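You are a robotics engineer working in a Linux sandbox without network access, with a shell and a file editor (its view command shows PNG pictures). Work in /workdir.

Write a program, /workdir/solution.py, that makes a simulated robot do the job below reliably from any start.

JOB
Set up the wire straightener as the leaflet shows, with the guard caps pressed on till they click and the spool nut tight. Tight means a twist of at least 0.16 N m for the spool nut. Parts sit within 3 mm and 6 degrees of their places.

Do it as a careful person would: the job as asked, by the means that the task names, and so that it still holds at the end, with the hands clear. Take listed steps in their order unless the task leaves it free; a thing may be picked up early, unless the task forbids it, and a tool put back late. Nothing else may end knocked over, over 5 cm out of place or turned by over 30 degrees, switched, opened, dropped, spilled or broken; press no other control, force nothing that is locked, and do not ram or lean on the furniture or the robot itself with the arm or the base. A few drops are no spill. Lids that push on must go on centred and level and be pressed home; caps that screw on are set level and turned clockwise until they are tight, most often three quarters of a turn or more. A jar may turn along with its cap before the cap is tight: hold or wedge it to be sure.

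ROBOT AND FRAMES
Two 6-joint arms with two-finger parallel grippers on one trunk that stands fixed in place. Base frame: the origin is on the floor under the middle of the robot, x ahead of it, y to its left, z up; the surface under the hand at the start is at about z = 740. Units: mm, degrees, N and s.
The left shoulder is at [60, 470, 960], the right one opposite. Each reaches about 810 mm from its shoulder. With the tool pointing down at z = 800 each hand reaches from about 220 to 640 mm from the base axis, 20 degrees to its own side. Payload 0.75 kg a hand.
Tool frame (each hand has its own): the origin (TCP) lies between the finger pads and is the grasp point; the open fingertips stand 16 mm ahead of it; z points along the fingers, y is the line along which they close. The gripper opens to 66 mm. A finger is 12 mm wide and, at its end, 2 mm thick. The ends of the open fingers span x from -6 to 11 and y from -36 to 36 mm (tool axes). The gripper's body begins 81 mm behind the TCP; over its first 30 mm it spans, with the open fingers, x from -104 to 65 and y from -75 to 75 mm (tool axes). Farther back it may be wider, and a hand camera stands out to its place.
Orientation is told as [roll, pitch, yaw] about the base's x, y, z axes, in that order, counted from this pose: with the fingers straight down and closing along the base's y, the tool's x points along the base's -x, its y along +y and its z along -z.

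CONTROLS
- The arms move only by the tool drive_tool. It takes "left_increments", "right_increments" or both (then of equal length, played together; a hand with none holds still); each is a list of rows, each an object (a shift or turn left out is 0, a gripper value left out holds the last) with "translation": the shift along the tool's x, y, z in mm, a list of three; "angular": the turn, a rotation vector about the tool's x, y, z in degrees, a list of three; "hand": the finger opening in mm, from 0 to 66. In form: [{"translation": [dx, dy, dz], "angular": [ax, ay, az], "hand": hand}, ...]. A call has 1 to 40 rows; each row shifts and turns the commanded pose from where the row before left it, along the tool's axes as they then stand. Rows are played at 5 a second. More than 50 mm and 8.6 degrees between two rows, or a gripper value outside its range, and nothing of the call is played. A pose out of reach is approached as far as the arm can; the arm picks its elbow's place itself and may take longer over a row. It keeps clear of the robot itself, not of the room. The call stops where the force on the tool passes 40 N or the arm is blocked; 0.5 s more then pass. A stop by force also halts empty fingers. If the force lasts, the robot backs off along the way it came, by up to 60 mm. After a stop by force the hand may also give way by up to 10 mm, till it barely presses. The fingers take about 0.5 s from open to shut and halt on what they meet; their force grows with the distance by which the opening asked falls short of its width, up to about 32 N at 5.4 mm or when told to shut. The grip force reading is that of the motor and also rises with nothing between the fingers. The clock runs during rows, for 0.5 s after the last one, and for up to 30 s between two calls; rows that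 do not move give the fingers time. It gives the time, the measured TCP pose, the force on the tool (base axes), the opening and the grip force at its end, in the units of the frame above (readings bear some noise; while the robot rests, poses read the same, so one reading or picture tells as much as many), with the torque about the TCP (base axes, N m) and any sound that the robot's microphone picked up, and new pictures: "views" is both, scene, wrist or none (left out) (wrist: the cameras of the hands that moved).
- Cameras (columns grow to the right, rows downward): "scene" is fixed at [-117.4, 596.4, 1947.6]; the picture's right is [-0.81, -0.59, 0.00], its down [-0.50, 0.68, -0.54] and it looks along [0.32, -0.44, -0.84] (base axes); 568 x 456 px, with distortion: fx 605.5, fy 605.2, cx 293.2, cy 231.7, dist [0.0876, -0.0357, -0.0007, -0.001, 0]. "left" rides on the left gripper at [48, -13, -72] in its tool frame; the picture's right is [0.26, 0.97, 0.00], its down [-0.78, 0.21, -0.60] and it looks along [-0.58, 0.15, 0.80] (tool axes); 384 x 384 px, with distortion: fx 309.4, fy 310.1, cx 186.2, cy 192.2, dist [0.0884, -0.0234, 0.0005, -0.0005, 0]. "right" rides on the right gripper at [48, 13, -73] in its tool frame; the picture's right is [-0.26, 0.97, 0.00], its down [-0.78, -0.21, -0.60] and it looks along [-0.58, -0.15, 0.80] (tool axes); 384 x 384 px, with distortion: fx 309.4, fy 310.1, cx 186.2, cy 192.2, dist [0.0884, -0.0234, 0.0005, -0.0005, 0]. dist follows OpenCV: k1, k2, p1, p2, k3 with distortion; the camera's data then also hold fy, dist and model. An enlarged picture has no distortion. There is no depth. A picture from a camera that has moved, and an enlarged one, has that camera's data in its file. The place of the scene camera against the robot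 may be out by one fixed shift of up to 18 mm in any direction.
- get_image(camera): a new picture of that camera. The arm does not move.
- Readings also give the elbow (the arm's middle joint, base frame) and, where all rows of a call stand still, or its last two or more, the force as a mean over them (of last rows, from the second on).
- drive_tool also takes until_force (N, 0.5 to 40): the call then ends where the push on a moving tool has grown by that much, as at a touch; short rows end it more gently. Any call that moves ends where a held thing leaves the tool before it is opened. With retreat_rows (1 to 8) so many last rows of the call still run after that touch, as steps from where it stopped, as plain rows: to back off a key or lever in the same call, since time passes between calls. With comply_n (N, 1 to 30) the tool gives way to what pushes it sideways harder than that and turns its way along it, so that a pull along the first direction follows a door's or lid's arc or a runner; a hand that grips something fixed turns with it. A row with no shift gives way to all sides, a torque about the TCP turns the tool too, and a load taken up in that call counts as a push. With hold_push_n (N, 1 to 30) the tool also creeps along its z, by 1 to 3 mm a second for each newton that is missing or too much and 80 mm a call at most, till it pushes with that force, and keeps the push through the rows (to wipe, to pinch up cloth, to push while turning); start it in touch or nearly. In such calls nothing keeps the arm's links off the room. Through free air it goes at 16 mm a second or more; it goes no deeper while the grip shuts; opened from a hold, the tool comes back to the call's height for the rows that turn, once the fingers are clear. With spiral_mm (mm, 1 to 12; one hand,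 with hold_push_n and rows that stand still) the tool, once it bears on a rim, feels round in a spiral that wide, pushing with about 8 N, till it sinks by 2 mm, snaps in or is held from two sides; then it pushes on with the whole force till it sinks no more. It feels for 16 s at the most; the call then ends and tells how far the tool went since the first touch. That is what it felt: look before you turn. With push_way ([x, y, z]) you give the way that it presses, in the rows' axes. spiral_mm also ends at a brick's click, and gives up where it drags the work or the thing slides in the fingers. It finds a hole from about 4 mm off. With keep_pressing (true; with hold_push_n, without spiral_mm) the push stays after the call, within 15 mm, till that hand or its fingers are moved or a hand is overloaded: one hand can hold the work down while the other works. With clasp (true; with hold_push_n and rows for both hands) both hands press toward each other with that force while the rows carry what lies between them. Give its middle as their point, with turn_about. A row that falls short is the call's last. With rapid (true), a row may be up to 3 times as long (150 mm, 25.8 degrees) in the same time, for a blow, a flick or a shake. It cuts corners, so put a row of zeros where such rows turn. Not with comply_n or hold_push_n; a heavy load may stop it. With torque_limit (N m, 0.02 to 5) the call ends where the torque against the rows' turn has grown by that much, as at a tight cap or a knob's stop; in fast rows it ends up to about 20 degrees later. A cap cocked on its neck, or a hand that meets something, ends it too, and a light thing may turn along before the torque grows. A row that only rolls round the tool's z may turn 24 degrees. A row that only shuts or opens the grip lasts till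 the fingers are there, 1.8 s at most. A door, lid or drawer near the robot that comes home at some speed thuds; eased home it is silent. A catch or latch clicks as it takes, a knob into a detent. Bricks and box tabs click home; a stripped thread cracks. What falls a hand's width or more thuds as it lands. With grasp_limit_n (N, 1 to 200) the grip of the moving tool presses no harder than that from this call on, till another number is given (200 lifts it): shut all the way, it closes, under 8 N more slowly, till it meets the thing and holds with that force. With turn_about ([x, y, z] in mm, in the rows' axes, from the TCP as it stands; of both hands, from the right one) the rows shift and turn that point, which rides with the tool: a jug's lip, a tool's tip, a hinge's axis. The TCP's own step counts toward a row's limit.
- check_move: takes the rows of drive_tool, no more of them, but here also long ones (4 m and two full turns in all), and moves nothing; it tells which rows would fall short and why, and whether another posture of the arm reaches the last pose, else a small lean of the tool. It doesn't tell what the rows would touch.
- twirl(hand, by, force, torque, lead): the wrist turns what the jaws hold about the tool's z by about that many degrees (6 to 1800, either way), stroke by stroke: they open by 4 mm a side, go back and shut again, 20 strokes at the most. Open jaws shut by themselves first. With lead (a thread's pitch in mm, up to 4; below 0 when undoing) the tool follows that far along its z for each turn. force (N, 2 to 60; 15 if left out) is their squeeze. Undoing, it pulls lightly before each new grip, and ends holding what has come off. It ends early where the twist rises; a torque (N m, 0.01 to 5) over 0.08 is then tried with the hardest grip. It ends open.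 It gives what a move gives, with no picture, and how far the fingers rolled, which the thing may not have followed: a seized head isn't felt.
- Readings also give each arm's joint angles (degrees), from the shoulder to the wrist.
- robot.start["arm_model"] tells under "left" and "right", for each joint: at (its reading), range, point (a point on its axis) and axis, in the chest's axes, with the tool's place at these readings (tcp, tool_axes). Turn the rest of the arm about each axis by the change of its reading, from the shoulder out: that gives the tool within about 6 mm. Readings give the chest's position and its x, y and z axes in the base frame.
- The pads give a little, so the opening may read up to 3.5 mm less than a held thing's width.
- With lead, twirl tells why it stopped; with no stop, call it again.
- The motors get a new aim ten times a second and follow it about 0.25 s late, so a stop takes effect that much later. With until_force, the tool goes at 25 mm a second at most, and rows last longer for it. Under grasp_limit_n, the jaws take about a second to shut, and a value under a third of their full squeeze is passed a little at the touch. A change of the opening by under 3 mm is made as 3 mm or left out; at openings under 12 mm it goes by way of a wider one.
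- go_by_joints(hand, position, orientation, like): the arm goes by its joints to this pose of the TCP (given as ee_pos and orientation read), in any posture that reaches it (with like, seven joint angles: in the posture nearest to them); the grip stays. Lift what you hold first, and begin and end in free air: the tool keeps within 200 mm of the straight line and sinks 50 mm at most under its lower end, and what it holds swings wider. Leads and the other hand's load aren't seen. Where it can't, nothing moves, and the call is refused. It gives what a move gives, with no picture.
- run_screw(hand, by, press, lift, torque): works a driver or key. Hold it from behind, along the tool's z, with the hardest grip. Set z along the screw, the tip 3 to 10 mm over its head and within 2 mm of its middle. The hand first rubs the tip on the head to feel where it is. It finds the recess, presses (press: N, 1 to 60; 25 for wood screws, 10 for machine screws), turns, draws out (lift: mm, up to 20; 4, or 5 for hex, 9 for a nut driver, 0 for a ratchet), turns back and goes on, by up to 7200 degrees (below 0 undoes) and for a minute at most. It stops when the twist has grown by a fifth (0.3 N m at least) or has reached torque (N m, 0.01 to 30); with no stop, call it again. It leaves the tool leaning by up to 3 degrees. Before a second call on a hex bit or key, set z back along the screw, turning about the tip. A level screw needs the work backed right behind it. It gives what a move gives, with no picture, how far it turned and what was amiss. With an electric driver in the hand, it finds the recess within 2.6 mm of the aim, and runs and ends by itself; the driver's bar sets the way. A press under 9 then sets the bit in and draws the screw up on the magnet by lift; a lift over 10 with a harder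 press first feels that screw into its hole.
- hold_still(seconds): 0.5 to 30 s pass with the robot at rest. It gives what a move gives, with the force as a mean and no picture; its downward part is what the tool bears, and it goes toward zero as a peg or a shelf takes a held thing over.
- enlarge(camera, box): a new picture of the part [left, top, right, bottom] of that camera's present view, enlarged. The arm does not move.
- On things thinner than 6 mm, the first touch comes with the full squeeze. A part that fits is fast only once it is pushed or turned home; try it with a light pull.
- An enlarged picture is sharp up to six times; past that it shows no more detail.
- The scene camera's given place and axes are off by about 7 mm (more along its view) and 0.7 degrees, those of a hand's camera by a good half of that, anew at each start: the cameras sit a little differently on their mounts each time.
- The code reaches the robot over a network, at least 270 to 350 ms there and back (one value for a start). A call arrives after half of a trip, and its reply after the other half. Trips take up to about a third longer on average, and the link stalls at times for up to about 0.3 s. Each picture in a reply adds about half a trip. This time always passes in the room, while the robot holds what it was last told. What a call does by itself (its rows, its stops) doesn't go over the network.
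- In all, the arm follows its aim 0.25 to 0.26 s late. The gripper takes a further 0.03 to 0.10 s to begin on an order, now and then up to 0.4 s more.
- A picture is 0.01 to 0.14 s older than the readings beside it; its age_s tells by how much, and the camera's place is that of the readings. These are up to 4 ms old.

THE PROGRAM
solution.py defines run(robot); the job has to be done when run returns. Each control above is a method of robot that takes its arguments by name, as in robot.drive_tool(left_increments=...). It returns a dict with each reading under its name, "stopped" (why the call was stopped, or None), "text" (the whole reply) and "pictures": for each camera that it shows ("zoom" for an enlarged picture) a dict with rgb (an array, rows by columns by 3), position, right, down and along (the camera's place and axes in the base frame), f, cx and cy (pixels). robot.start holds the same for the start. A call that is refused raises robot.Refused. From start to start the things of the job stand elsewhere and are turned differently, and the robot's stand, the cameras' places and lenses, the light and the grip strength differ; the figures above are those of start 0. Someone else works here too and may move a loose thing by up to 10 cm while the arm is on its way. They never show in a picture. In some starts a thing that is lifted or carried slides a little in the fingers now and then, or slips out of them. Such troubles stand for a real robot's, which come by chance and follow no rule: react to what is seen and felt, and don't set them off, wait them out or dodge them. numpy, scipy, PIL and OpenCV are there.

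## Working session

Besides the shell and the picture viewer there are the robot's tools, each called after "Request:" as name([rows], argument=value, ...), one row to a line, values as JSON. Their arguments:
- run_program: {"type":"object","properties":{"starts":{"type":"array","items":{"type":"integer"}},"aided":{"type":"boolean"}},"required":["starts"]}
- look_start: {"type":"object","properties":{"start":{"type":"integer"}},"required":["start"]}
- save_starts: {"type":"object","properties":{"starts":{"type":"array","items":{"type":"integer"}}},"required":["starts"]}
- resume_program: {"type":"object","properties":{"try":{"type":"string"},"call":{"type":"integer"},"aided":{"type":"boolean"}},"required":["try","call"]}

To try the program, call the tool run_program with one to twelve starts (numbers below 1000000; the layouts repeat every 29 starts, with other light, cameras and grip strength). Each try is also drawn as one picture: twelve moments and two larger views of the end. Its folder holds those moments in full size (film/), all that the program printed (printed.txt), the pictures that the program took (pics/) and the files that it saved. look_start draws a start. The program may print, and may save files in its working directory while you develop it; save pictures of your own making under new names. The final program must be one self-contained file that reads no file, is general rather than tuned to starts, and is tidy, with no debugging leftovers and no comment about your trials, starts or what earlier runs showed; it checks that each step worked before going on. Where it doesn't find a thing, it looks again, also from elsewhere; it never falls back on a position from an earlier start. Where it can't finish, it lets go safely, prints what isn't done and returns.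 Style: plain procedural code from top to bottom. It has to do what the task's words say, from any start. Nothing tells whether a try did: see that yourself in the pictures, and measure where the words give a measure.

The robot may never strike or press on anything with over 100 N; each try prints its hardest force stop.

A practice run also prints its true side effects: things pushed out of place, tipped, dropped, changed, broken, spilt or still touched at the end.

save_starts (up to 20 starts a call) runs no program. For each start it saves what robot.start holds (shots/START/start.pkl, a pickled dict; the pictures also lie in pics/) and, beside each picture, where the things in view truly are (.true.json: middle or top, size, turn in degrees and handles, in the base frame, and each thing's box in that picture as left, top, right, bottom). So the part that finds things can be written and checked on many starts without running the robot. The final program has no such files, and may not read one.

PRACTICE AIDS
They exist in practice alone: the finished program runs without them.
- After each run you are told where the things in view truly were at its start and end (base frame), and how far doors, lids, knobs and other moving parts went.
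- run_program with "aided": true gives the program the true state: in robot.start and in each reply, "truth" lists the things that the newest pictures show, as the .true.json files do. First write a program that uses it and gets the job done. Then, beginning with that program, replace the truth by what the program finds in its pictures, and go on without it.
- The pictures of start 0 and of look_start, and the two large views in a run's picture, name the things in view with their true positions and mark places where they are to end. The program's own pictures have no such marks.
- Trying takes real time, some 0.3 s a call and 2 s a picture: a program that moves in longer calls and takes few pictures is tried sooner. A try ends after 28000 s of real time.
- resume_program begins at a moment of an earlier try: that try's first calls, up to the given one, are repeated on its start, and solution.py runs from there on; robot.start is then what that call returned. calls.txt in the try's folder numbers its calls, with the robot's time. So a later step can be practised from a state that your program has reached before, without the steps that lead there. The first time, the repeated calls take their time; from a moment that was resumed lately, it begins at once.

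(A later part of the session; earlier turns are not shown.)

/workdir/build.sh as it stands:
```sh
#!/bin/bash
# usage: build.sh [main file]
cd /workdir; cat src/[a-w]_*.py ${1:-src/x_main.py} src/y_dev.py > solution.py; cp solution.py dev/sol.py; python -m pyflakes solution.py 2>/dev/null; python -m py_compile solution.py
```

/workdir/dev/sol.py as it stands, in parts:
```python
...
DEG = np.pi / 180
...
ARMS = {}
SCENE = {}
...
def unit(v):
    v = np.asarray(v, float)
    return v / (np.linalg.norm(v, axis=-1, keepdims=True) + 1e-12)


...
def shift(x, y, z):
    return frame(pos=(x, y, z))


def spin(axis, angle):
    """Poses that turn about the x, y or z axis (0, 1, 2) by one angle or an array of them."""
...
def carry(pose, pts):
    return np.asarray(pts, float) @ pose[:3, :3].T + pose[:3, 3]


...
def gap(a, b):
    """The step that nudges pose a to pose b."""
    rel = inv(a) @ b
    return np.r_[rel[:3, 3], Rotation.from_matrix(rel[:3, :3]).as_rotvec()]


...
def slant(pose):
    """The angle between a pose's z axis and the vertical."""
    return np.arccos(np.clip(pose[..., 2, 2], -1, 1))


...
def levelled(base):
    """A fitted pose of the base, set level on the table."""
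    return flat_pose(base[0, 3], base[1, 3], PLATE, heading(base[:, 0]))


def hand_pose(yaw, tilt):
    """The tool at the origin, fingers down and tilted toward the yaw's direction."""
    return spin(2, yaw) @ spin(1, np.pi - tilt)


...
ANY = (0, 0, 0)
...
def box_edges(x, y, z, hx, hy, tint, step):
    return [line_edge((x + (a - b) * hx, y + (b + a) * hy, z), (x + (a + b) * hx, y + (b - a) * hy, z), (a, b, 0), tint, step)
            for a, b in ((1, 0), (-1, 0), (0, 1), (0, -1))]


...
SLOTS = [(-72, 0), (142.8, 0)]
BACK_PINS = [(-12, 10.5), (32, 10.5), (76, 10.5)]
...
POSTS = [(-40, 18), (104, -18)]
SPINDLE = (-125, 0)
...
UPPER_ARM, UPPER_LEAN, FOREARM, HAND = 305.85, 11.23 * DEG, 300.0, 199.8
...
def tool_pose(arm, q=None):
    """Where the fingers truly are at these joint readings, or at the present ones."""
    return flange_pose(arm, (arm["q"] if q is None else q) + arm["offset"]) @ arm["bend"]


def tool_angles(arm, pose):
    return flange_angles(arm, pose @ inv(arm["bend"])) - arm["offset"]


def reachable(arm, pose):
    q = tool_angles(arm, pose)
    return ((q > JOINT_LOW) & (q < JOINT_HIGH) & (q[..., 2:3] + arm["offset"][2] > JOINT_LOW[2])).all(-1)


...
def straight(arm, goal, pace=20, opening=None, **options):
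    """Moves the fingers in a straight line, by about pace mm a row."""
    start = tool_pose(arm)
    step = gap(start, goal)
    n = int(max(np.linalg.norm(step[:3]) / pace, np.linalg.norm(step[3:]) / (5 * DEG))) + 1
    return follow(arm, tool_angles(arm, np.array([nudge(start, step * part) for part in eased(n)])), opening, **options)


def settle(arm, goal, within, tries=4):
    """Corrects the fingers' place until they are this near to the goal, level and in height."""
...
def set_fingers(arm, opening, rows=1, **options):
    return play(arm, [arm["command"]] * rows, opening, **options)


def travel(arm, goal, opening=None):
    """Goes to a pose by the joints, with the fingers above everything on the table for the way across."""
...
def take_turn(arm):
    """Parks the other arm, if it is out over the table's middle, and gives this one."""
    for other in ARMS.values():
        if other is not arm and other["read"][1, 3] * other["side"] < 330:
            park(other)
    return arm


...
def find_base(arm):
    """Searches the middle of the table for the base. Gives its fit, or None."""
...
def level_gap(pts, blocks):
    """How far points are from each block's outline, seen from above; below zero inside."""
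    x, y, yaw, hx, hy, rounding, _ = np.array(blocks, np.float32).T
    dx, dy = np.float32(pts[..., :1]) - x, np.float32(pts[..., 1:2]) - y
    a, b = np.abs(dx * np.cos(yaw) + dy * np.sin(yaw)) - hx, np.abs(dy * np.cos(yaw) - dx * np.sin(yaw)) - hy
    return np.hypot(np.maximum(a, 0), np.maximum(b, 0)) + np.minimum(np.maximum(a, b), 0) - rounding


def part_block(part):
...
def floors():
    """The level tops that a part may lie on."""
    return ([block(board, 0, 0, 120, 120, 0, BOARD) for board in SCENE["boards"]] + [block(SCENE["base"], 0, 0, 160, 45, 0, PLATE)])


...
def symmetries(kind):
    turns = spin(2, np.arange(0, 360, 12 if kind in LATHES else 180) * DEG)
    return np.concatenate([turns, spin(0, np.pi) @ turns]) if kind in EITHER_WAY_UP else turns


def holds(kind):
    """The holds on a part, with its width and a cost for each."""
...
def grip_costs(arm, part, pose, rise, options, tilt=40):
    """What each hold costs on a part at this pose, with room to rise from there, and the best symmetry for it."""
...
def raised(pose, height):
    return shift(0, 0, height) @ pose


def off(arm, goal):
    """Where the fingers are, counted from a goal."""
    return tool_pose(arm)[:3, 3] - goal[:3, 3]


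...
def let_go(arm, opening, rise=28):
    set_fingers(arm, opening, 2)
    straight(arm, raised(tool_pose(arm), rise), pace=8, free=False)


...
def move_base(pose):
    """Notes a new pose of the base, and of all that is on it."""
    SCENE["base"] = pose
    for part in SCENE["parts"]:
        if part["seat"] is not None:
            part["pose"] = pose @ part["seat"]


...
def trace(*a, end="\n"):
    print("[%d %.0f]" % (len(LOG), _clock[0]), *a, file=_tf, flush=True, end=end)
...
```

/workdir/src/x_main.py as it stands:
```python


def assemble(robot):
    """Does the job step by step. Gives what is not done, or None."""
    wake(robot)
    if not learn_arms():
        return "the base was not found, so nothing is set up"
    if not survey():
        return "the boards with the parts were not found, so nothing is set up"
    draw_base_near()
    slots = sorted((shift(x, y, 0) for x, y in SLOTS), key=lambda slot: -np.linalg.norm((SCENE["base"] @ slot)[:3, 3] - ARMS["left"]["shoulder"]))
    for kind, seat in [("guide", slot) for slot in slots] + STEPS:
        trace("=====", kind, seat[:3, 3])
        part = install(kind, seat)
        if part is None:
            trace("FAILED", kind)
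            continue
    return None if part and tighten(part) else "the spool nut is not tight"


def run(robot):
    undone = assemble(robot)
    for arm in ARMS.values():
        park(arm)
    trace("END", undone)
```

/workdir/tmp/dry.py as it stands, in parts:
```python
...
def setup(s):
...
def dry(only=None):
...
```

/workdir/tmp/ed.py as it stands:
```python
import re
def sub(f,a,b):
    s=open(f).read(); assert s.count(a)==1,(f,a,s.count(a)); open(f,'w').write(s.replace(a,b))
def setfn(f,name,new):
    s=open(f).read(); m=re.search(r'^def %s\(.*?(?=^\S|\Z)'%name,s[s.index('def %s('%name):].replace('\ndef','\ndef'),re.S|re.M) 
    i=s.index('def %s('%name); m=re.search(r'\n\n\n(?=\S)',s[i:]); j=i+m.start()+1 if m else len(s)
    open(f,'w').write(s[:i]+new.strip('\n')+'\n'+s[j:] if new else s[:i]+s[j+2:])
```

```bash
cd /workdir; cat > src/i_base.py <<'E'


# ---------------------------------------------------------------- drawing the base within reach
# The arms are stiff enough to slide the base only toward their own shoulder or away from it.

HANDLES = np.array([(*place, 24) for place in [SPINDLE] + POSTS])
FRICTION_RADIUS = 125.0


def reach_cost(base):
    """How hard the seats are to reach with the base at this pose. Guides and guard can only be held in a few planes."""
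    seats = carry(base, [(x, y, 0) for x, y in SLOTS + POSTS + [SPINDLE]])
    far = np.min([np.linalg.norm((seats - arm["shoulder"])[:, :2], axis=1) for arm in ARMS.values()], 0)
    cost = (np.maximum(0, far - 600) ** 2).sum() / 50 ** 2
    tilts = hand_pose(np.array([[0], [90], [180], [270]]) * DEG, np.arange(0, 49, 12) * DEG)
    tests = [(shift(x, y, 18) @ tilts, ARMS.values()) for x, y in SLOTS] + [(shift(32, 0, 45) @ tilts[::2, :3], [ARMS["right"]])]
    for poses, arms in tests:
        elbow = max(tool_angles(arm, base @ poses)[..., 2].max() for arm in arms)
        cost += max(0, (66 - elbow / DEG) / 10) ** 2
    return cost


def base_room(base):
    """The least distance between the base's outline at this pose and the things round it."""
    outline = carry(base, np.vstack(box_edges(0, 0, 0, 160, 45, ANY, 10))[:, :3])
    things = floors()[:2] + SCENE["fixtures"] + [part_block(part) for part in SCENE["parts"] if part["seat"] is None]
    return min(level_gap(outline, things).min(), outline[:, 0].min() - min(board[0, 3] for board in SCENE["boards"]) + 245)


def slides(base, room):
    """Where the base gets to, with this much room left, when a hand draws or pushes one of its pegs: arm, peg, pose."""
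    for arm in ARMS.values():
        for handle in HANDLES:
            for step, count in ((20, 4), (-20, 2)):
                pose = base
                for _ in range(count):
                    peg = carry(pose, handle)
                    way = (arm["shoulder"] - peg) * (1, 1, 0)
                    lever = np.cross(peg - pose[:3, 3], unit(way))[2] / FRICTION_RADIUS
                    move = step / (1 + lever ** 2)
                    pose = shift(*unit(way) * move) @ pose @ spin(2, move * lever / FRICTION_RADIUS)
                    if np.linalg.norm(way) - min(step, 0) > 700 or base_room(pose) < room:
                        break
                    yield arm, handle, pose


def best_slide(first):
    """The first of one or two slides that make the seats much easier to reach and keep the base near its first pose; or None."""
    def cost(pose):
        step = gap(first, pose)
        strayed = np.array([np.linalg.norm(step[:2]) / 45, abs(step[5]) / (27 * DEG)])
        return reach_cost(pose) + (strayed ** 2).sum() / 2 + 12 * np.maximum(strayed - 1, 0).sum()

    best, least, room = None, cost(SCENE["base"]) - 1.5, min(12, base_room(first) - 1)
    for slide in slides(SCENE["base"], room) if least > 1 else ():
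        total = min([cost(slide[2])] + [cost(second[2]) + 1.5 for second in slides(slide[2], room)]) + cost(slide[2]) / 100
        best, least = (slide, total) if total < least else (best, least)
    trace("better place", round(cost(SCENE["base"]), 1), best is not None and (round(least, 1), np.round(gap(first, best[2]) / np.r_[1, 1, 1, DEG, DEG, DEG])))
    return best


def drag_base(arm, handle, target):
    """Takes the base by a post or by the spindle and slides it along the table. Tells whether it got hold."""
    peg, options = {"kind": "cap", "pose": shift(*carry(SCENE["base"], handle))}, holds("cap")
    step = carry(target, handle) - peg["pose"][:3, 3]
    costs, turns = grip_costs(arm, peg, peg["pose"], 40, options)
    grips = peg["pose"] @ symmetries("cap")[turns] @ options[0]
    costs[~reachable(arm, shift(*step) @ grips)] = np.inf
    grip = grips[np.argmin(costs)]
    trace("drag", arm["hand"], handle, step, costs.min(), round(180 - slant(grip) / DEG))
    if np.isinf(costs.min()) or not travel(take_turn(arm), raised(grip, 45), 26):
        return False
    settle(arm, raised(grip, 45), (1.5, 3), 2)
    straight(arm, grip, pace=6, free=False)
    set_fingers(arm, 0, 2)
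    held, goal, lead = arm["width"] > 6, shift(*step) @ grip, np.zeros(3)
    inward = unit((arm["shoulder"] - goal[:3, 3]) * (1, 1, 0))
    for _ in range(2 * held):
        reply = straight(arm, shift(*lead) @ goal, pace=5, free=False)
        trace("dragged", np.round(off(arm, goal), 1), arm["force"], arm["width"])
        lead = -inward * np.clip(off(arm, goal) @ inward, -15, 15)
        if reply["stopped"] or np.linalg.norm(lead) < 4:
            break
    straight(arm, tool_pose(arm), free=False)
    let_go(arm, 26, 45)
    found = find_base(arm)
    if found:
        move_base(levelled(found["pose"]))
    return held and found is not None


def draw_base_near():
    """Slides the base a little where some of its seats are at the edge of the arms' reach."""
    first = SCENE["base"]
    for _ in range(6):
        slide = best_slide(first)
        if slide is None or not drag_base(*slide):
            break
E
./build.sh; cat > tmp/dry2.py <<'E'
from dry import *
for s in map(int,sys.argv[1:]):
    setup(s); first=SCENE['base']; t=time.time(); n=0
    print(s,end=' ')
    for k in range(5):
        m=best_slide(first)
        if m is None: break
        n+=1
        arm,h,P=m; peg={"kind": "cap", "pose": shift(*carry(SCENE["base"], h))}; o=holds('cap'); c,tt=grip_costs(arm,peg,peg['pose'],40,o); g=peg['pose']@symmetries('cap')[tt[c.argmin()]]@o[0][c.argmin()]
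        way=unit((arm["shoulder"] - peg['pose'][:3,3]) * (1, 1, 0))
        print('    ',arm['hand'],h,carry(P,h)-carry(SCENE['base'],h),'cost %.1f tilt %.0f along %.2f lever %.0f  %.0fs'%(c.min(),180-slant(g)/DEG,abs(g[:3,1]@way),np.cross(peg['pose'][:3,3]-SCENE['base'][:3,3],way)[2],time.time()-t)); SCENE['base']=P
    if n or s in (3,4,9,17): print('   ',dry(),flush=True)
E
for a in "0 1 2 3 4 5 6 7 8 9 10 11 12 13" "14 15 16 17 18 19 20 21 22 23 24 25 26 27 28"; do OMP_NUM_THREADS=1 ./py tmp/dry2.py $a > tmp/o_${a%% *}.txt & done; wait; cat tmp/o_0.txt tmp/o_14.txt
```

```text
0 [0 0] better place 0.0 False
1 [0 0] better place 2.7 (np.float64(0.2), array([ 4., 20.,  0.,  0.,  0., -9.]))
     right [-125    0   24] [-32.3  -23.84   0.  ] cost 1.8 tilt 12 along 0.04 lever -123  3s
[0 0] better place 0.2 False
    gui: l16(0>0) r9(11>11) | gui: l6(6>6) | bra: r7(0>0) | bra: r14(42>48) | bra: r7(6>6) | nyl: r10(6>6) | nyl: r9(6>6) | gua: r7(6>6) | cap: l14(0>0) r7(0>0) | cap: l7(6>6) | rin: l18(11>11) r9(0>0) | spo: l11(0>0) r6(0>0) | nut: l13(0>0) r6(0>0)
2 [0 0] better place 0.0 False
3 [0 0] better place 51.2 (np.float64(37.8), array([-40.,  -2.,   0.,   0.,   0.,   1.]))
     left [-125    0   24] [-31.7   24.47   0.  ] cost 1.6 tilt 6 along 0.08 lever 7  1s
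[0 0] better place 45.1 (np.float64(24.1), array([-45., -37.,   0.,   0.,   0., -13.]))
     right [104 -18  24] [-49.31 -34.14   0.  ] cost 3.3 tilt 42 along 0.03 lever -106  1s
[0 0] better place 36.3 (np.float64(22.1), array([-50., -74.,   0.,   0.,   0., -26.]))
     right [104 -18  24] [-52.41 -29.88   0.  ] cost 2.3 tilt 24 along 0.03 lever -102  3s
[0 0] better place 24.1 (np.float64(20.6), array([-18., -72.,   0.,   0.,   0., -33.]))
     left [-125    0   24] [ 39.06 -17.07   0.  ] cost 1.6 tilt 6 along 0.10 lever 58  4s
[0 0] better place 20.4 False
    gui: l21(18>18) r13(36>36) | gui: l8(18>18) | bra: r9(29>29) | bra: r9(24>24) | bra: r8(18>18) | nyl: r10(24>24) | nyl: r9(18>18) | gua: r12(21>21) | cap: l10(24>24) | cap: l15(11>11) r7(6>6) | rin: l7(12>6) | spo: l9(32>36) | nut: l7(6>6)
4 [0 0] better place 36.3 (np.float64(22.4), array([-57., -11.,   0.,   0.,   0.,   4.]))
     left [-125    0   24] [-50.43  33.55   0.  ] cost 1.8 tilt 12 along 0.10 lever 24  1s
[0 0] better place 38.1 (np.float64(20.7), array([-57., -59.,   0.,   0.,   0., -14.]))
     right [104 -18  24] [-68.2  -42.15   0.  ] cost 2.5 tilt 30 along 0.03 lever -105  4s
[0 0] better place 20.5 (np.float64(17.6), array([-61., -40.,   0.,   0.,   0., -16.]))
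     right [-40  18  24] [13.75 14.55  0.  ] cost 3.4 tilt 36 along 0.38 lever 28  4s
[0 0] better place 38.9 (np.float64(14.3), array([-60., -53.,   0.,   0.,   0., -20.]))
     right [104 -18  24] [-17.93  -9.42   0.  ] cost 1.9 tilt 12 along 0.06 lever -93  5s
[0 0] better place 17.6 (np.float64(12.8), array([-45., -50.,   0.,   0.,   0., -24.]))
     left [-125    0   24] [19.62 -8.43  0.  ] cost 1.6 tilt 6 along 0.10 lever 65  5s
    gui: l21(11>11) r13(42>42) | gui: l7(11>11) | bra: r9(29>29) | bra: r9(24>24) | bra: r8(18>18) | nyl: r10(24>24) | nyl: r10(18>18) | gua: r11(16>16) | cap: l10(24>24) | cap: l14(6>6) r7(6>6) | rin: l9(11>11) | spo: l6(18>18) | nut: FAIL
5 [0 0] better place 29.4 (np.float64(1.7), array([ 2., 35.,  0.,  0.,  0., 14.]))
     right [104 -18  24] [-34.29 -49.26   0.  ] cost 2.2 tilt 24 along 0.08 lever 105  2s
[0 0] better place 1.7 False
    gui: l17(6>6) r10(24>24) | gui: l7(6>6) | bra: r9(11>11) | bra: r8(14>18) | bra: r7(0>0) | nyl: r10(18>18) | nyl: r9(11>11) | gua: r7(11>11) | cap: l14(0>0) r7(11>11) | cap: l7(6>6) | rin: l21(18>6) r12(24>24) | spo: l13(0>0) r8(24>24) | nut: l14(0>0) r8(30>30)
6 [0 0] better place 1.4 False
7 [0 0] better place 5.0 (np.float64(0.6), array([ 17., -25.,   0.,   0.,   0.,  -8.]))
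     right [104 -18  24] [-37.3  -17.32   0.  ] cost 1.8 tilt 12 along 0.07 lever -75  1s
[0 0] better place 0.6 False
    gui: l33(48>42) r17(42>48) | gui: l7(18>18) | bra: r8(24>24) | bra: r8(18>18) | bra: r8(6>6) | nyl: r9(18>18) | nyl: r9(11>11) | gua: r7(18>18) | cap: l9(18>18) | cap: l14(0>0) r7(0>0) | rin: l7(29>6) | spo: l6(6>6) | nut: l6(6>6)
8 [0 0] better place 0.0 False
9 [0 0] better place 11.9 (np.float64(0.8), array([-30., -27.,   0.,   0.,   0., -13.]))
     right [104 -18  24] [-39.51 -47.51   0.  ] cost 2.4 tilt 30 along 0.05 lever -83  4s
[0 0] better place 0.8 False
    gui: l17(18>18) r9(24>24) | gui: l8(18>18) | bra: r14(42>48) | bra: r7(6>6) | bra: r8(11>11) | nyl: r8(0>0) | nyl: r9(6>6) | gua: r7(6>6) | cap: l8(18>18) | cap: l15(0>0) r8(11>11) | rin: l9(11>11) | spo: l6(6>6) | nut: l7(11>11)
10 [0 0] better place 0.0 False
11 [0 0] better place 0.0 False
12 [0 0] better place 0.0 False
13 [0 0] better place 3.5 (np.float64(0.8), array([  9., -12.,   0.,   0.,   0.,  -4.]))
     right [104 -18  24] [-18.57  -8.86   0.  ] cost 1.8 tilt 6 along 0.09 lever -71  1s
[0 0] better place 0.8 False
    gui: l32(48>42) r16(48>42) | gui: l7(11>11) | bra: r9(24>24) | bra: r8(18>18) | bra: r9(24>24) | nyl: r10(24>24) | nyl: r9(11>11) | gua: r8(18>18) | cap: l9(18>18) | cap: l15(6>6) r7(0>0) | rin: l9(0>0) | spo: l6(6>6) | nut: l6(6>6)
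14 [0 0] better place 0.0 False
15 [0 0] better place 0.0 False
16 [0 0] better place 0.3 False
17 [0 0] better place 83.6 (np.float64(39.7), array([  9., -20.,   0.,   0.,   0.,   9.]))
     left [-125    0   24] [ 17.82 -36.75   0.  ] cost 2.5 tilt 24 along 0.10 lever -114  2s
[0 0] better place 84.9 (np.float64(37.7), array([-39., -49.,   0.,   0.,   0.,  16.]))
     right [-40  18  24] [-41.6  -43.29   0.  ] cost 2.7 tilt 24 along 0.09 lever 32  4s
[0 0] better place 37.3 False
    gui: FAIL | gui: l14(42>42) | bra: r8(11>11) | bra: r16(36>54) | bra: r11(36>36) | nyl: r12(30>30) | nyl: r12(29>29) | gua: r14(26>26) | cap: l28(42>48) l16(42>48) | cap: l31(42>48) r18(36>54) | rin: l10(27>48) | spo: l11(42>42) | nut: l10(6>42)
18 [0 0] better place 0.4 False
19 [0 0] better place 1.8 False
20 [0 0] better place 2.8 (np.float64(0.6), array([  6., -12.,   0.,   0.,   0.,  -4.]))
     right [104 -18  24] [-18.49  -8.67   0.  ] cost 1.7 tilt 6 along 0.05 lever -84  1s
[0 0] better place 0.6 False
    gui: l20(18>18) r13(36>36) | gui: l7(11>11) | bra: r8(24>24) | bra: r8(18>18) | bra: r7(11>11) | nyl: r10(18>18) | nyl: r9(15>29) | gua: r7(18>18) | cap: l9(18>18) | cap none | rin: l7(16>11) | spo: l6(8>6) | nut: l6(0>0)
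21 [0 0] better place 0.0 False
22 [0 0] better place 0.0 False
23 [0 0] better place 15.5 (np.float64(1.2), array([  5., -40.,   0.,   0.,   0.,  18.]))
     right [-125    0   24] [-44.36 -66.55   0.  ] cost 2.0 tilt 18 along 0.08 lever 124  4s
[0 0] better place 1.1 False
    gui: l18(24>24) r9(30>30) | gui: l9(24>24) | bra: r8(11>11) | bra: r8(11>11) | bra: r15(36>54) | nyl: r9(0>0) | nyl: r16(36>54) | gua: r7(11>11) | cap: l10(24>24) | cap: l14(0>0) r8(11>11) | rin: l9(11>11) | spo: l7(14>24) | nut: l8(30>18)
24 [0 0] better place 0.0 False
25 [0 0] better place 7.5 (np.float64(2.2), array([ 9., 10.,  0.,  0.,  0.,  4.]))
     right [104 -18  24] [ -6.63 -19.25   0.  ] cost 1.9 tilt 12 along 0.04 lever 88  3s
[0 0] better place 4.5 (np.float64(0.7), array([ 33., -17.,   0.,   0.,   0.,  18.]))
     left [-125    0   24] [-39.14  48.63   0.  ] cost 2.9 tilt 36 along 0.03 lever 100  6s
[0 0] better place 0.7 False
    gui: l7(11>11) | gui: l7(6>6) | bra: r10(24>24) | bra: r8(18>18) | bra: r8(11>11) | nyl: r10(24>24) | nyl: r19(48>42) | gua: r7(18>18) | cap: l18(40>48) | cap: l9(18>18) | rin: l7(8>18) | spo: l6(18>18) | nut: l7(18>18)
26 [0 0] better place 0.0 False
27 [0 0] better place 5.4 (np.float64(0.7), array([ 21., -28.,   0.,   0.,   0.,  14.]))
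     left [-125    0   24] [-39.42  48.34   0.  ] cost 3.0 tilt 42 along 0.03 lever 101  3s
[0 0] better place 0.7 False
    gui: l7(18>18) | gui: l7(6>6) | bra: r10(29>29) | bra: r8(18>18) | bra: r7(6>6) | nyl: r11(24>24) | nyl: r10(18>18) | gua: r7(18>18) | cap: l29(47>42) l17(48>42) | cap: l10(6>6) | rin: l11(18>18) | spo: l7(18>18) | nut: l7(18>18)
28 [0 0] better place 0.0 False
```

View /workdir/runs/017_start32/film.png

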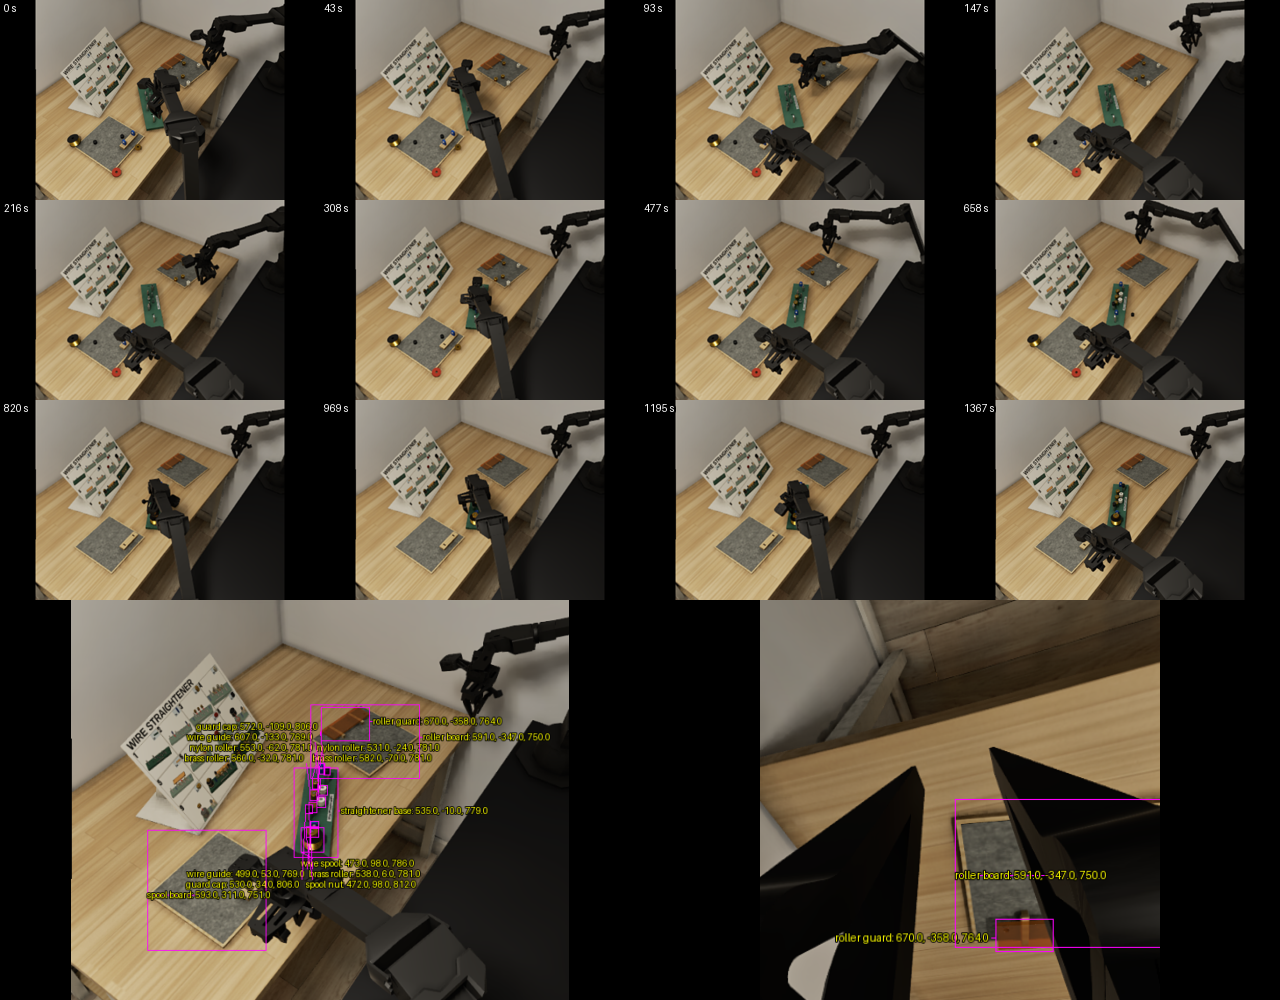

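```bash
cd /workdir; cat > tmp/e1.py <<'E'
from ed import *
f='src/i_base.py'
setfn(f,'reach_cost','''
def reach_cost(base):
    """How hard the seats are to reach with the base at this pose. Guides and guard can only be held in a few planes."""
    seats = carry(base, [(x, y, 0) for x, y in SLOTS + POSTS + [SPINDLE]])
    far = np.min([np.linalg.norm((seats - arm["shoulder"])[:, :2], axis=1) for arm in ARMS.values()], 0)
    cost = (np.maximum(0, far - 600) ** 2).sum() / 50 ** 2
    tilts = hand_pose(np.array([[0], [90], [180], [270]]) * DEG, np.array([0, 24, 48]) * DEG)
    leans = spin(0, np.array([[-10], [10]]) * DEG) @ hand_pose(0, np.array([-30, 0, 30]) * DEG)
    tests = [(shift(x, y, 18) @ tilts, ARMS.values(), 68) for x, y in SLOTS] + [(shift(32, 0, 45) @ leans, [ARMS["right"]], 54)]
    for poses, arms, easy in tests:
        elbow = max(tool_angles(arm, base @ poses)[..., 2].max() for arm in arms)
        cost += max(0, (easy - elbow / DEG) / 10) ** 2
    return cost
''')
sub(f,'''(strayed ** 2).sum() / 2 + 12 * np.maximum(strayed - 1, 0).sum()''','''(strayed ** 2).sum() / 2 + 2 * np.maximum(strayed - 1, 0).sum()''')
E
./py tmp/e1.py; ./build.sh;  for a in "0 1 2 3 4 5 6 7 8 9 10 11 12 13" "14 15 16 17 18 19 20 21 22 23 24 25 26 27 28"; do OMP_NUM_THREADS=1 ./py tmp/dry2.py $a > tmp/o_${a%% *}.txt & done; wait; cat tmp/o_0.txt tmp/o_14.txt | grep -v "0.0 False"
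```

```text
3 [0 0] better place 40.7 (np.float64(11.9), array([-80.,  -4.,   0.,   0.,   0.,   2.]))
     left [-125    0   24] [-62.82  49.63   0.  ] cost 1.6 tilt 6 along 0.08 lever 7  1s
[0 0] better place 33.6 (np.float64(7.2), array([-84., -52.,   0.,   0.,   0., -16.]))
     right [104 -18  24] [-64.73 -47.1    0.  ] cost 3.2 tilt 42 along 0.09 lever -105  2s
[0 0] better place 10.1 (np.float64(5.3), array([-85., -64.,   0.,   0.,   0., -21.]))
     right [104 -18  24] [-17.08 -10.69   0.  ] cost 2.1 tilt 18 along 0.10 lever -98  3s
[0 0] better place 6.1 (np.float64(3.8), array([-47., -64.,   0.,   0.,   0., -25.]))
     left [-40  18  24] [ 30.41 -26.15   0.  ] cost 1.8 tilt 12 along 0.07 lever 31  4s
[0 0] better place 3.7 False
    gui: l19(11>11) r12(36>36) | gui: l7(11>11) | bra: r9(29>29) | bra: r9(24>24) | bra: r9(24>24) | nyl: r10(24>24) | nyl: r9(18>18) | gua: r12(21>21) | cap: l8(18>18) | cap: l15(11>11) r8(11>11) | rin: l7(12>6) | spo: l10(35>42) | nut: l7(0>0)
4 [0 0] better place 24.6 (np.float64(4.5), array([-38.,  -7.,   0.,   0.,   0.,   3.]))
     left [-125    0   24] [-34.06  21.84   0.  ] cost 1.8 tilt 12 along 0.10 lever 24  1s
[0 0] better place 22.7 (np.float64(2.8), array([-39., -43.,   0.,   0.,   0., -10.]))
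     right [104 -18  24] [-51.44 -30.98   0.  ] cost 2.6 tilt 30 along 0.00 lever -105  3s
[0 0] better place 2.8 False
    gui: l17(11>11) r10(36>36) | gui: l7(11>11) | bra: r9(29>29) | bra: r9(24>24) | bra: r9(24>24) | nyl: r9(24>24) | nyl: r10(18>18) | gua: r13(21>21) | cap: l10(24>24) | cap: l15(6>6) r8(11>11) | rin: l9(11>11) | spo: l6(18>18) | nut: FAIL
5 [0 0] better place 2.4 False
6 [0 0] better place 1.3 False
7 [0 0] better place 0.3 False
9 [0 0] better place 12.1 (np.float64(0.8), array([-30., -27.,   0.,   0.,   0., -13.]))
     right [104 -18  24] [-39.51 -47.51   0.  ] cost 2.4 tilt 30 along 0.05 lever -83  3s
[0 0] better place 0.8 False
    gui: l17(18>18) r9(24>24) | gui: l8(18>18) | bra: r14(42>48) | bra: r7(6>6) | bra: r8(11>11) | nyl: r8(0>0) | nyl: r9(6>6) | gua: r7(6>6) | cap: l8(18>18) | cap: l15(0>0) r8(11>11) | rin: l9(11>11) | spo: l6(6>6) | nut: l7(11>11)
13 [0 0] better place 0.2 False
16 [0 0] better place 0.3 False
17 [0 0] better place 58.7 (np.float64(36.3), array([  9., -20.,   0.,   0.,   0.,   9.]))
     left [-125    0   24] [ 17.82 -36.75   0.  ] cost 2.5 tilt 24 along 0.10 lever -114  2s
[0 0] better place 59.3 (np.float64(34.2), array([ 23., -10.,   0.,   0.,   0.,   6.]))
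     right [-125    0   24] [ 9.92 18.68  0.  ] cost 1.6 tilt 6 along 0.06 lever 52  3s
[0 0] better place 74.6 (np.float64(32.2), array([-41., -50.,   0.,   0.,   0.,  15.]))
     right [-40  18  24] [-55.35 -57.83   0.  ] cost 2.9 tilt 30 along 0.29 lever 34  5s
[0 0] better place 31.9 False
    gui: FAIL | gui: l14(42>42) | bra: r7(11>11) | bra: r16(36>54) | bra: r11(36>36) | nyl: r12(30>30) | nyl: r12(29>29) | gua: r14(26>26) | cap: l28(42>48) l16(42>48) | cap: l31(42>48) r18(36>54) | rin: l11(27>48) | spo: l11(42>42) | nut: l9(6>42)
18 [0 0] better place 0.4 False
19 [0 0] better place 2.1 False
20 [0 0] better place 0.2 False
23 [0 0] better place 0.5 False
25 [0 0] better place 4.4 (np.float64(1.0), array([ 22., -32.,   0.,   0.,   0.,   3.]))
     left [-40  18  24] [-27.45  29.21   0.  ] cost 2.6 tilt 30 along 0.34 lever 22  3s
[0 0] better place 1.0 False
    gui: l7(18>18) | gui: l7(6>6) | bra: r11(29>29) | bra: r9(24>24) | bra: r8(11>11) | nyl: r12(29>29) | nyl: r17(42>47) | gua: r9(30>30) | cap: l24(7>5) l16(48>42) | cap: l9(18>18) | rin: l8(12>24) | spo: l7(24>24) | nut: l8(24>24)
27 [0 0] better place 4.9 (np.float64(0.7), array([ 21., -28.,   0.,   0.,   0.,  14.]))
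     left [-125    0   24] [-39.42  48.34   0.  ] cost 3.0 tilt 42 along 0.03 lever 101  3s
[0 0] better place 0.7 False
    gui: l7(18>18) | gui: l7(6>6) | bra: r10(29>29) | bra: r8(18>18) | bra: r7(6>6) | nyl: r11(24>24) | nyl: r10(18>18) | gua: r7(18>18) | cap: l29(47>42) l17(48>42) | cap: l10(6>6) | rin: l11(18>18) | spo: l7(18>18) | nut: l7(18>18)
```

```bash
cd /workdir; cat > tmp/e1.py <<'E'
from ed import *
f='src/i_base.py'
setfn(f,'reach_cost','''
def reach_cost(base):
    """How hard the seats are to reach with the base at this pose. Guides and guard can only be held in a few planes."""
    shoulders = np.array([arm["shoulder"] for arm in ARMS.values()])[:, None]
    seats = carry(base, [(x, y, 0) for x, y in SLOTS + POSTS + [SPINDLE]])
    cost = (np.maximum(0, np.linalg.norm((seats - shoulders)[..., :2], axis=2).min(0) - 600) ** 2).sum() / 50 ** 2
    guide = hand_pose(np.array([[0], [90], [180], [270]]) * DEG, np.array([0, 24, 48]) * DEG)
    guard = spin(0, np.array([[-10], [10]]) * DEG) @ hand_pose(0, np.array([-30, 0, 30]) * DEG)
    for place, turns, users, easy in [((x, y, 18), guide, shoulders, 535) for x, y in SLOTS] + [((32, 0, 45), guard, shoulders[1], 560)]:
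        wrists = carry(base, place - HAND * turns[..., :3, 2].reshape(-1, 3))
        cost += max(0, (np.linalg.norm(wrists - users, axis=-1).min() - easy) / 19) ** 2
    return cost
''')
E
./py tmp/e1.py; ./build.sh;  for a in "0 1 2 3 4 5 6 7 8 9 10 11 12 13" "14 15 16 17 18 19 20 21 22 23 24 25 26 27 28"; do OMP_NUM_THREADS=1 ./py tmp/dry2.py $a > tmp/o_${a%% *}.txt & done; wait; cat tmp/o_0.txt tmp/o_14.txt | grep -v "0.[0-9] False"
```

```text
3 [0 0] better place 60.7 (np.float64(10.0), array([-40.,  -2.,   0.,   0.,   0.,   1.]))
     left [-125    0   24] [-31.7   24.47   0.  ] cost 1.6 tilt 6 along 0.08 lever 7  1s
[0 0] better place 52.7 (np.float64(6.0), array([-47., -49.,   0.,   0.,   0., -17.]))
     right [104 -18  24] [-66.46 -44.52   0.  ] cost 3.3 tilt 42 along 0.03 lever -106  2s
[0 0] better place 8.0 (np.float64(4.5), array([-50., -74.,   0.,   0.,   0., -26.]))
     right [104 -18  24] [-35.26 -19.5    0.  ] cost 2.1 tilt 24 along 0.04 lever -100  4s
[0 0] better place 4.4 False
    gui: l18(11>11) r11(36>36) | gui: l7(11>11) | bra: r9(29>29) | bra: r9(24>24) | bra: r8(18>18) | nyl: r9(18>18) | nyl: r9(18>18) | gua: r12(21>21) | cap: l8(18>18) | cap: l15(11>11) r7(11>11) | rin: l7(12>6) | spo: l10(35>42) | nut: l7(0>0)
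4 [0 0] better place 25.7 (np.float64(4.7), array([-38.,  -7.,   0.,   0.,   0.,   3.]))
     left [-125    0   24] [-34.06  21.84   0.  ] cost 1.8 tilt 12 along 0.10 lever 24  1s
[0 0] better place 22.5 (np.float64(3.0), array([-39., -43.,   0.,   0.,   0., -10.]))
     right [104 -18  24] [-51.44 -30.98   0.  ] cost 2.6 tilt 30 along 0.00 lever -105  4s
[0 0] better place 3.0 False
    gui: l17(11>11) r10(36>36) | gui: l7(11>11) | bra: r9(29>29) | bra: r9(24>24) | bra: r9(24>24) | nyl: r9(24>24) | nyl: r10(18>18) | gua: r13(21>21) | cap: l10(24>24) | cap: l15(6>6) r8(11>11) | rin: l9(11>11) | spo: l6(18>18) | nut: FAIL
5 [0 0] better place 2.6 (np.float64(0.4), array([ 8., 20.,  0.,  0.,  0., -9.]))
     right [-125    0   24] [-29.47 -28.18   0.  ] cost 2.7 tilt 30 along 0.02 lever -115  3s
    gui: l17(0>0) r10(24>24) | gui: l6(6>6) | bra: r9(11>11) | bra: r8(14>18) | bra: r8(11>11) | nyl: r10(18>18) | nyl: r10(18>18) | gua: r9(7>7) | cap: l14(0>0) r7(11>11) | cap: l7(6>6) | rin: l19(18>6) r10(18>18) | spo: l12(0>0) r7(18>18) | nut: l13(0>0) r7(18>18)
6 [0 0] better place 1.3 False
9 [0 0] better place 11.7 (np.float64(0.8), array([-30., -27.,   0.,   0.,   0., -13.]))
     right [104 -18  24] [-39.51 -47.51   0.  ] cost 2.4 tilt 30 along 0.05 lever -83  4s
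    gui: l17(18>18) r9(24>24) | gui: l8(18>18) | bra: r14(42>48) | bra: r7(6>6) | bra: r8(11>11) | nyl: r8(0>0) | nyl: r9(6>6) | gua: r7(6>6) | cap: l8(18>18) | cap: l15(0>0) r8(11>11) | rin: l9(11>11) | spo: l6(6>6) | nut: l7(11>11)
17 [0 0] better place 70.3 (np.float64(29.4), array([  9., -20.,   0.,   0.,   0.,   9.]))
     left [-125    0   24] [ 17.82 -36.75   0.  ] cost 2.5 tilt 24 along 0.10 lever -114  2s
[0 0] better place 69.4 (np.float64(27.5), array([-39., -49.,   0.,   0.,   0.,  16.]))
     right [-40  18  24] [-41.6  -43.29   0.  ] cost 2.7 tilt 24 along 0.09 lever 32  4s
[0 0] better place 27.2 False
    gui: FAIL | gui: l14(42>42) | bra: r8(11>11) | bra: r16(36>54) | bra: r11(36>36) | nyl: r12(30>30) | nyl: r12(29>29) | gua: r14(26>26) | cap: l28(42>48) l16(42>48) | cap: l31(42>48) r18(36>54) | rin: l10(27>48) | spo: l11(42>42) | nut: l10(6>42)
19 [0 0] better place 2.4 False
25 [0 0] better place 4.4 (np.float64(1.0), array([ 22., -32.,   0.,   0.,   0.,   3.]))
     left [-40  18  24] [-27.45  29.21   0.  ] cost 2.6 tilt 30 along 0.34 lever 22  3s
[0 0] better place 1.0 False
    gui: l7(18>18) | gui: l7(6>6) | bra: r11(29>29) | bra: r9(24>24) | bra: r8(11>11) | nyl: r12(29>29) | nyl: r17(42>47) | gua: r9(30>30) | cap: l24(7>5) l16(48>42) | cap: l9(18>18) | rin: l8(12>24) | spo: l7(24>24) | nut: l8(24>24)
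27 [0 0] better place 4.8 (np.float64(0.7), array([ 21., -28.,   0.,   0.,   0.,  14.]))
     left [-125    0   24] [-39.42  48.34   0.  ] cost 3.0 tilt 42 along 0.03 lever 101  4s
    gui: l7(18>18) | gui: l7(6>6) | bra: r10(29>29) | bra: r8(18>18) | bra: r7(6>6) | nyl: r11(24>24) | nyl: r10(18>18) | gua: r7(18>18) | cap: l29(47>42) l17(48>42) | cap: l10(6>6) | rin: l11(18>18) | spo: l7(18>18) | nut: l7(18>18)
```

```bash
cd /workdir; cat > tmp/g4.py <<'E'
from dry import *
setup(17); first=SCENE['base']
print(first[:2,3],[b[:2,3] for b in SCENE['boards']],[(p['kind'],p['pose'][:2,3]) for p in SCENE['parts'] if abs(p['pose'][1,3])<230])
res=[]
for dx in range(-140,60,10):
  for dy in range(-120,140,10):
    for a in range(-60,61,6):
        P=shift(dx,dy,0)@first@spin(2,a*DEG); c=reach_cost(P)
        if c<8: res.append((c,dx,dy,a,base_room(P)))
R=np.array(res)
for lim in (12,0,-20,-40):
    r=R[R[:,4]>lim]; k=np.argsort(r[:,0]+(np.hypot(r[:,1],r[:,2])/45)**2/2+(r[:,3]/27)**2/2); print(lim); print(r[k[:4]]); r=r[r[:,2]<0]; print(r[np.argsort(r[:,0])[:2]])
E
./py tmp/g4.py
```

```text
[554. -26.] [array([593., 313.]), array([ 599., -320.])] [('brass roller', array([ 538., -213.])), ('nylon roller', array([ 678., -201.])), ('brass roller', array([ 601., -176.])), ('guide', array([523., 225.])), ('nut', array([496., 178.]))]
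12
[[  0.33 -70.    30.    48.    17.6 ]
 [  0.35 -60.    20.    54.    15.45]
 [  0.46 -70.    20.    48.    17.6 ]
 [  0.81 -60.    20.    48.    27.6 ]]
[[   0.02 -100.    -10.     60.     12.99]
 [   0.08 -100.    -20.     60.     12.99]]
0
[[  0.33 -70.    30.    48.    17.6 ]
 [  0.35 -60.    20.    54.    15.45]
 [  0.46 -70.    20.    48.    17.6 ]
 [  0.81 -60.    20.    48.    27.6 ]]
[[   0.   -110.    -10.     60.      2.99]
 [   0.02 -110.    -20.     60.      2.99]]
-20
[[  0.47 -60.   -40.   -48.    -5.85]
 [  0.33 -70.    30.    48.    17.6 ]
 [  0.35 -60.    20.    54.    15.45]
 [  0.46 -70.    20.    48.    17.6 ]]
[[   0.    -90.    -40.    -60.    -19.65]
 [   0.   -120.    -20.     60.     -7.01]]
-40
[[  0.47 -60.   -40.   -48.    -5.85]
 [  0.33 -70.    30.    48.    17.6 ]
 [  0.35 -60.    20.    54.    15.45]
 [  0.46 -70.    20.    48.    17.6 ]]
[[   0.   -140.    -20.     60.    -27.01]
 [   0.   -140.    -10.     60.    -27.01]]
```

```bash
cd /workdir; cat > tmp/e1.py <<'E'
from ed import *
f='src/i_base.py'
sub(f,'HANDLES = np.array([(*place, 24) for place in [SPINDLE] + POSTS])','HANDLES = np.array([(*place, 24) for place in [SPINDLE] + POSTS] + [(*place, 23) for place in BACK_PINS[1:]])')
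sub(f,'> 700 or','> 715 or')
E
./py tmp/e1.py; ./build.sh;  for a in "3 4 5 9" "17 25 27"; do OMP_NUM_THREADS=1 ./py tmp/dry2.py $a > tmp/o_${a%% *}.txt & done; wait; cat tmp/o_3.txt tmp/o_17.txt
```

```text
3 [0 0] better place 60.7 (np.float64(5.6), array([ -9., -46.,   0.,   0.,   0., -18.]))
     right [104. -18.  24.] [-68.17 -41.8    0.  ] cost 3.5 tilt 48 along 0.03 lever -106  4s
[0 0] better place 10.0 (np.float64(4.1), array([-14., -70.,   0.,   0.,   0., -27.]))
     right [104. -18.  24.] [-36.01 -17.93   0.  ] cost 2.1 tilt 24 along 0.02 lever -101  11s
[0 0] better place 4.0 False
    gui: l19(18>18) r11(36>36) | gui: l8(18>18) | bra: r9(29>29) | bra: r9(24>24) | bra: r9(18>18) | nyl: r9(24>24) | nyl: r9(18>18) | gua: r12(21>21) | cap: l10(24>24) | cap: l15(11>11) r7(11>11) | rin: l7(12>6) | spo: l9(32>36) | nut: l7(6>6)
4 [0 0] better place 25.7 (np.float64(4.5), array([-38.,  -7.,   0.,   0.,   0.,   3.]))
     left [-125.    0.   24.] [-34.06  21.84   0.  ] cost 1.8 tilt 12 along 0.10 lever 24  4s
[0 0] better place 22.5 (np.float64(2.9), array([-37., -51.,   0.,   0.,   0.,  -9.]))
     right [76.  10.5 23. ] [-46.33 -38.2    0.  ] cost 4.9 tilt 42 along 0.45 lever -76  11s
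[0 0] better place 2.8 False
    gui: l16(11>11) r9(30>30) | gui: l7(11>11) | bra: r9(24>24) | bra: r9(24>24) | bra: r9(18>18) | nyl: r9(18>18) | nyl: r10(18>18) | gua: r12(16>16) | cap: l10(24>24) | cap: l15(6>6) r8(11>11) | rin: l9(11>11) | spo: l6(18>18) | nut: FAIL
5 [0 0] better place 2.6 (np.float64(0.4), array([ 8., 20.,  0.,  0.,  0., -9.]))
     right [-125.    0.   24.] [-29.47 -28.18   0.  ] cost 2.7 tilt 30 along 0.02 lever -115  15s
[0 0] better place 0.4 False
    gui: l17(0>0) r10(24>24) | gui: l6(6>6) | bra: r9(11>11) | bra: r8(14>18) | bra: r8(11>11) | nyl: r10(18>18) | nyl: r10(18>18) | gua: r9(7>7) | cap: l14(0>0) r7(11>11) | cap: l7(6>6) | rin: l19(18>6) r10(18>18) | spo: l12(0>0) r7(18>18) | nut: l13(0>0) r7(18>18)
9 [0 0] better place 11.7 (np.float64(0.8), array([-30., -27.,   0.,   0.,   0., -13.]))
     right [104. -18.  24.] [-39.51 -47.51   0.  ] cost 2.4 tilt 30 along 0.05 lever -83  12s
[0 0] better place 0.8 False
    gui: l17(18>18) r9(24>24) | gui: l8(18>18) | bra: r14(42>48) | bra: r7(6>6) | bra: r8(11>11) | nyl: r8(0>0) | nyl: r9(6>6) | gua: r7(6>6) | cap: l8(18>18) | cap: l15(0>0) r8(11>11) | rin: l9(11>11) | spo: l6(6>6) | nut: l7(11>11)
17 [0 0] better place 70.3 (np.float64(23.4), array([ 20., -33.,   0.,   0.,   0.,   4.]))
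     left [-40.  18.  24.] [ 25.61 -30.85   0.  ] cost 2.7 tilt 36 along 0.02 lever -24  3s
[0 0] better place 74.3 (np.float64(21.3), array([-44., -71.,   0.,   0.,   0.,  12.]))
     right [-40.  18.  24.] [-56.83 -56.37   0.  ] cost 2.6 tilt 30 along 0.32 lever 34  7s
[0 0] better place 21.1 False
    gui: FAIL | gui: l16(42>42) | bra: r7(11>11) | bra: r17(36>54) | bra: r10(29>29) | nyl: r12(30>30) | nyl: r11(18>18) | gua: r14(21>21) | cap: l28(42>48) l16(42>48) | cap: l31(42>48) r18(36>54) | rin: l11(27>48) | spo: l11(11>11) r6(6>6) | nut: l10(4>48)
25 [0 0] better place 4.4 (np.float64(1.0), array([ 22., -32.,   0.,   0.,   0.,   3.]))
     left [-40.  18.  24.] [-27.45  29.21   0.  ] cost 2.6 tilt 30 along 0.34 lever 22  15s
[0 0] better place 1.0 False
    gui: l7(18>18) | gui: l7(6>6) | bra: r11(29>29) | bra: r9(24>24) | bra: r8(11>11) | nyl: r12(29>29) | nyl: r17(42>47) | gua: r9(30>30) | cap: l24(7>5) l16(48>42) | cap: l9(18>18) | rin: l8(12>24) | spo: l7(24>24) | nut: l8(24>24)
27 [0 0] better place 4.8 (np.float64(0.7), array([ 21., -28.,   0.,   0.,   0.,  14.]))
     left [-125.    0.   24.] [-39.42  48.34   0.  ] cost 3.0 tilt 42 along 0.03 lever 101  15s
[0 0] better place 0.7 False
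    gui: l7(18>18) | gui: l7(6>6) | bra: r10(29>29) | bra: r8(18>18) | bra: r7(6>6) | nyl: r11(24>24) | nyl: r10(18>18) | gua: r7(18>18) | cap: l29(47>42) l17(48>42) | cap: l10(6>6) | rin: l11(18>18) | spo: l7(18>18) | nut: l7(18>18)
```

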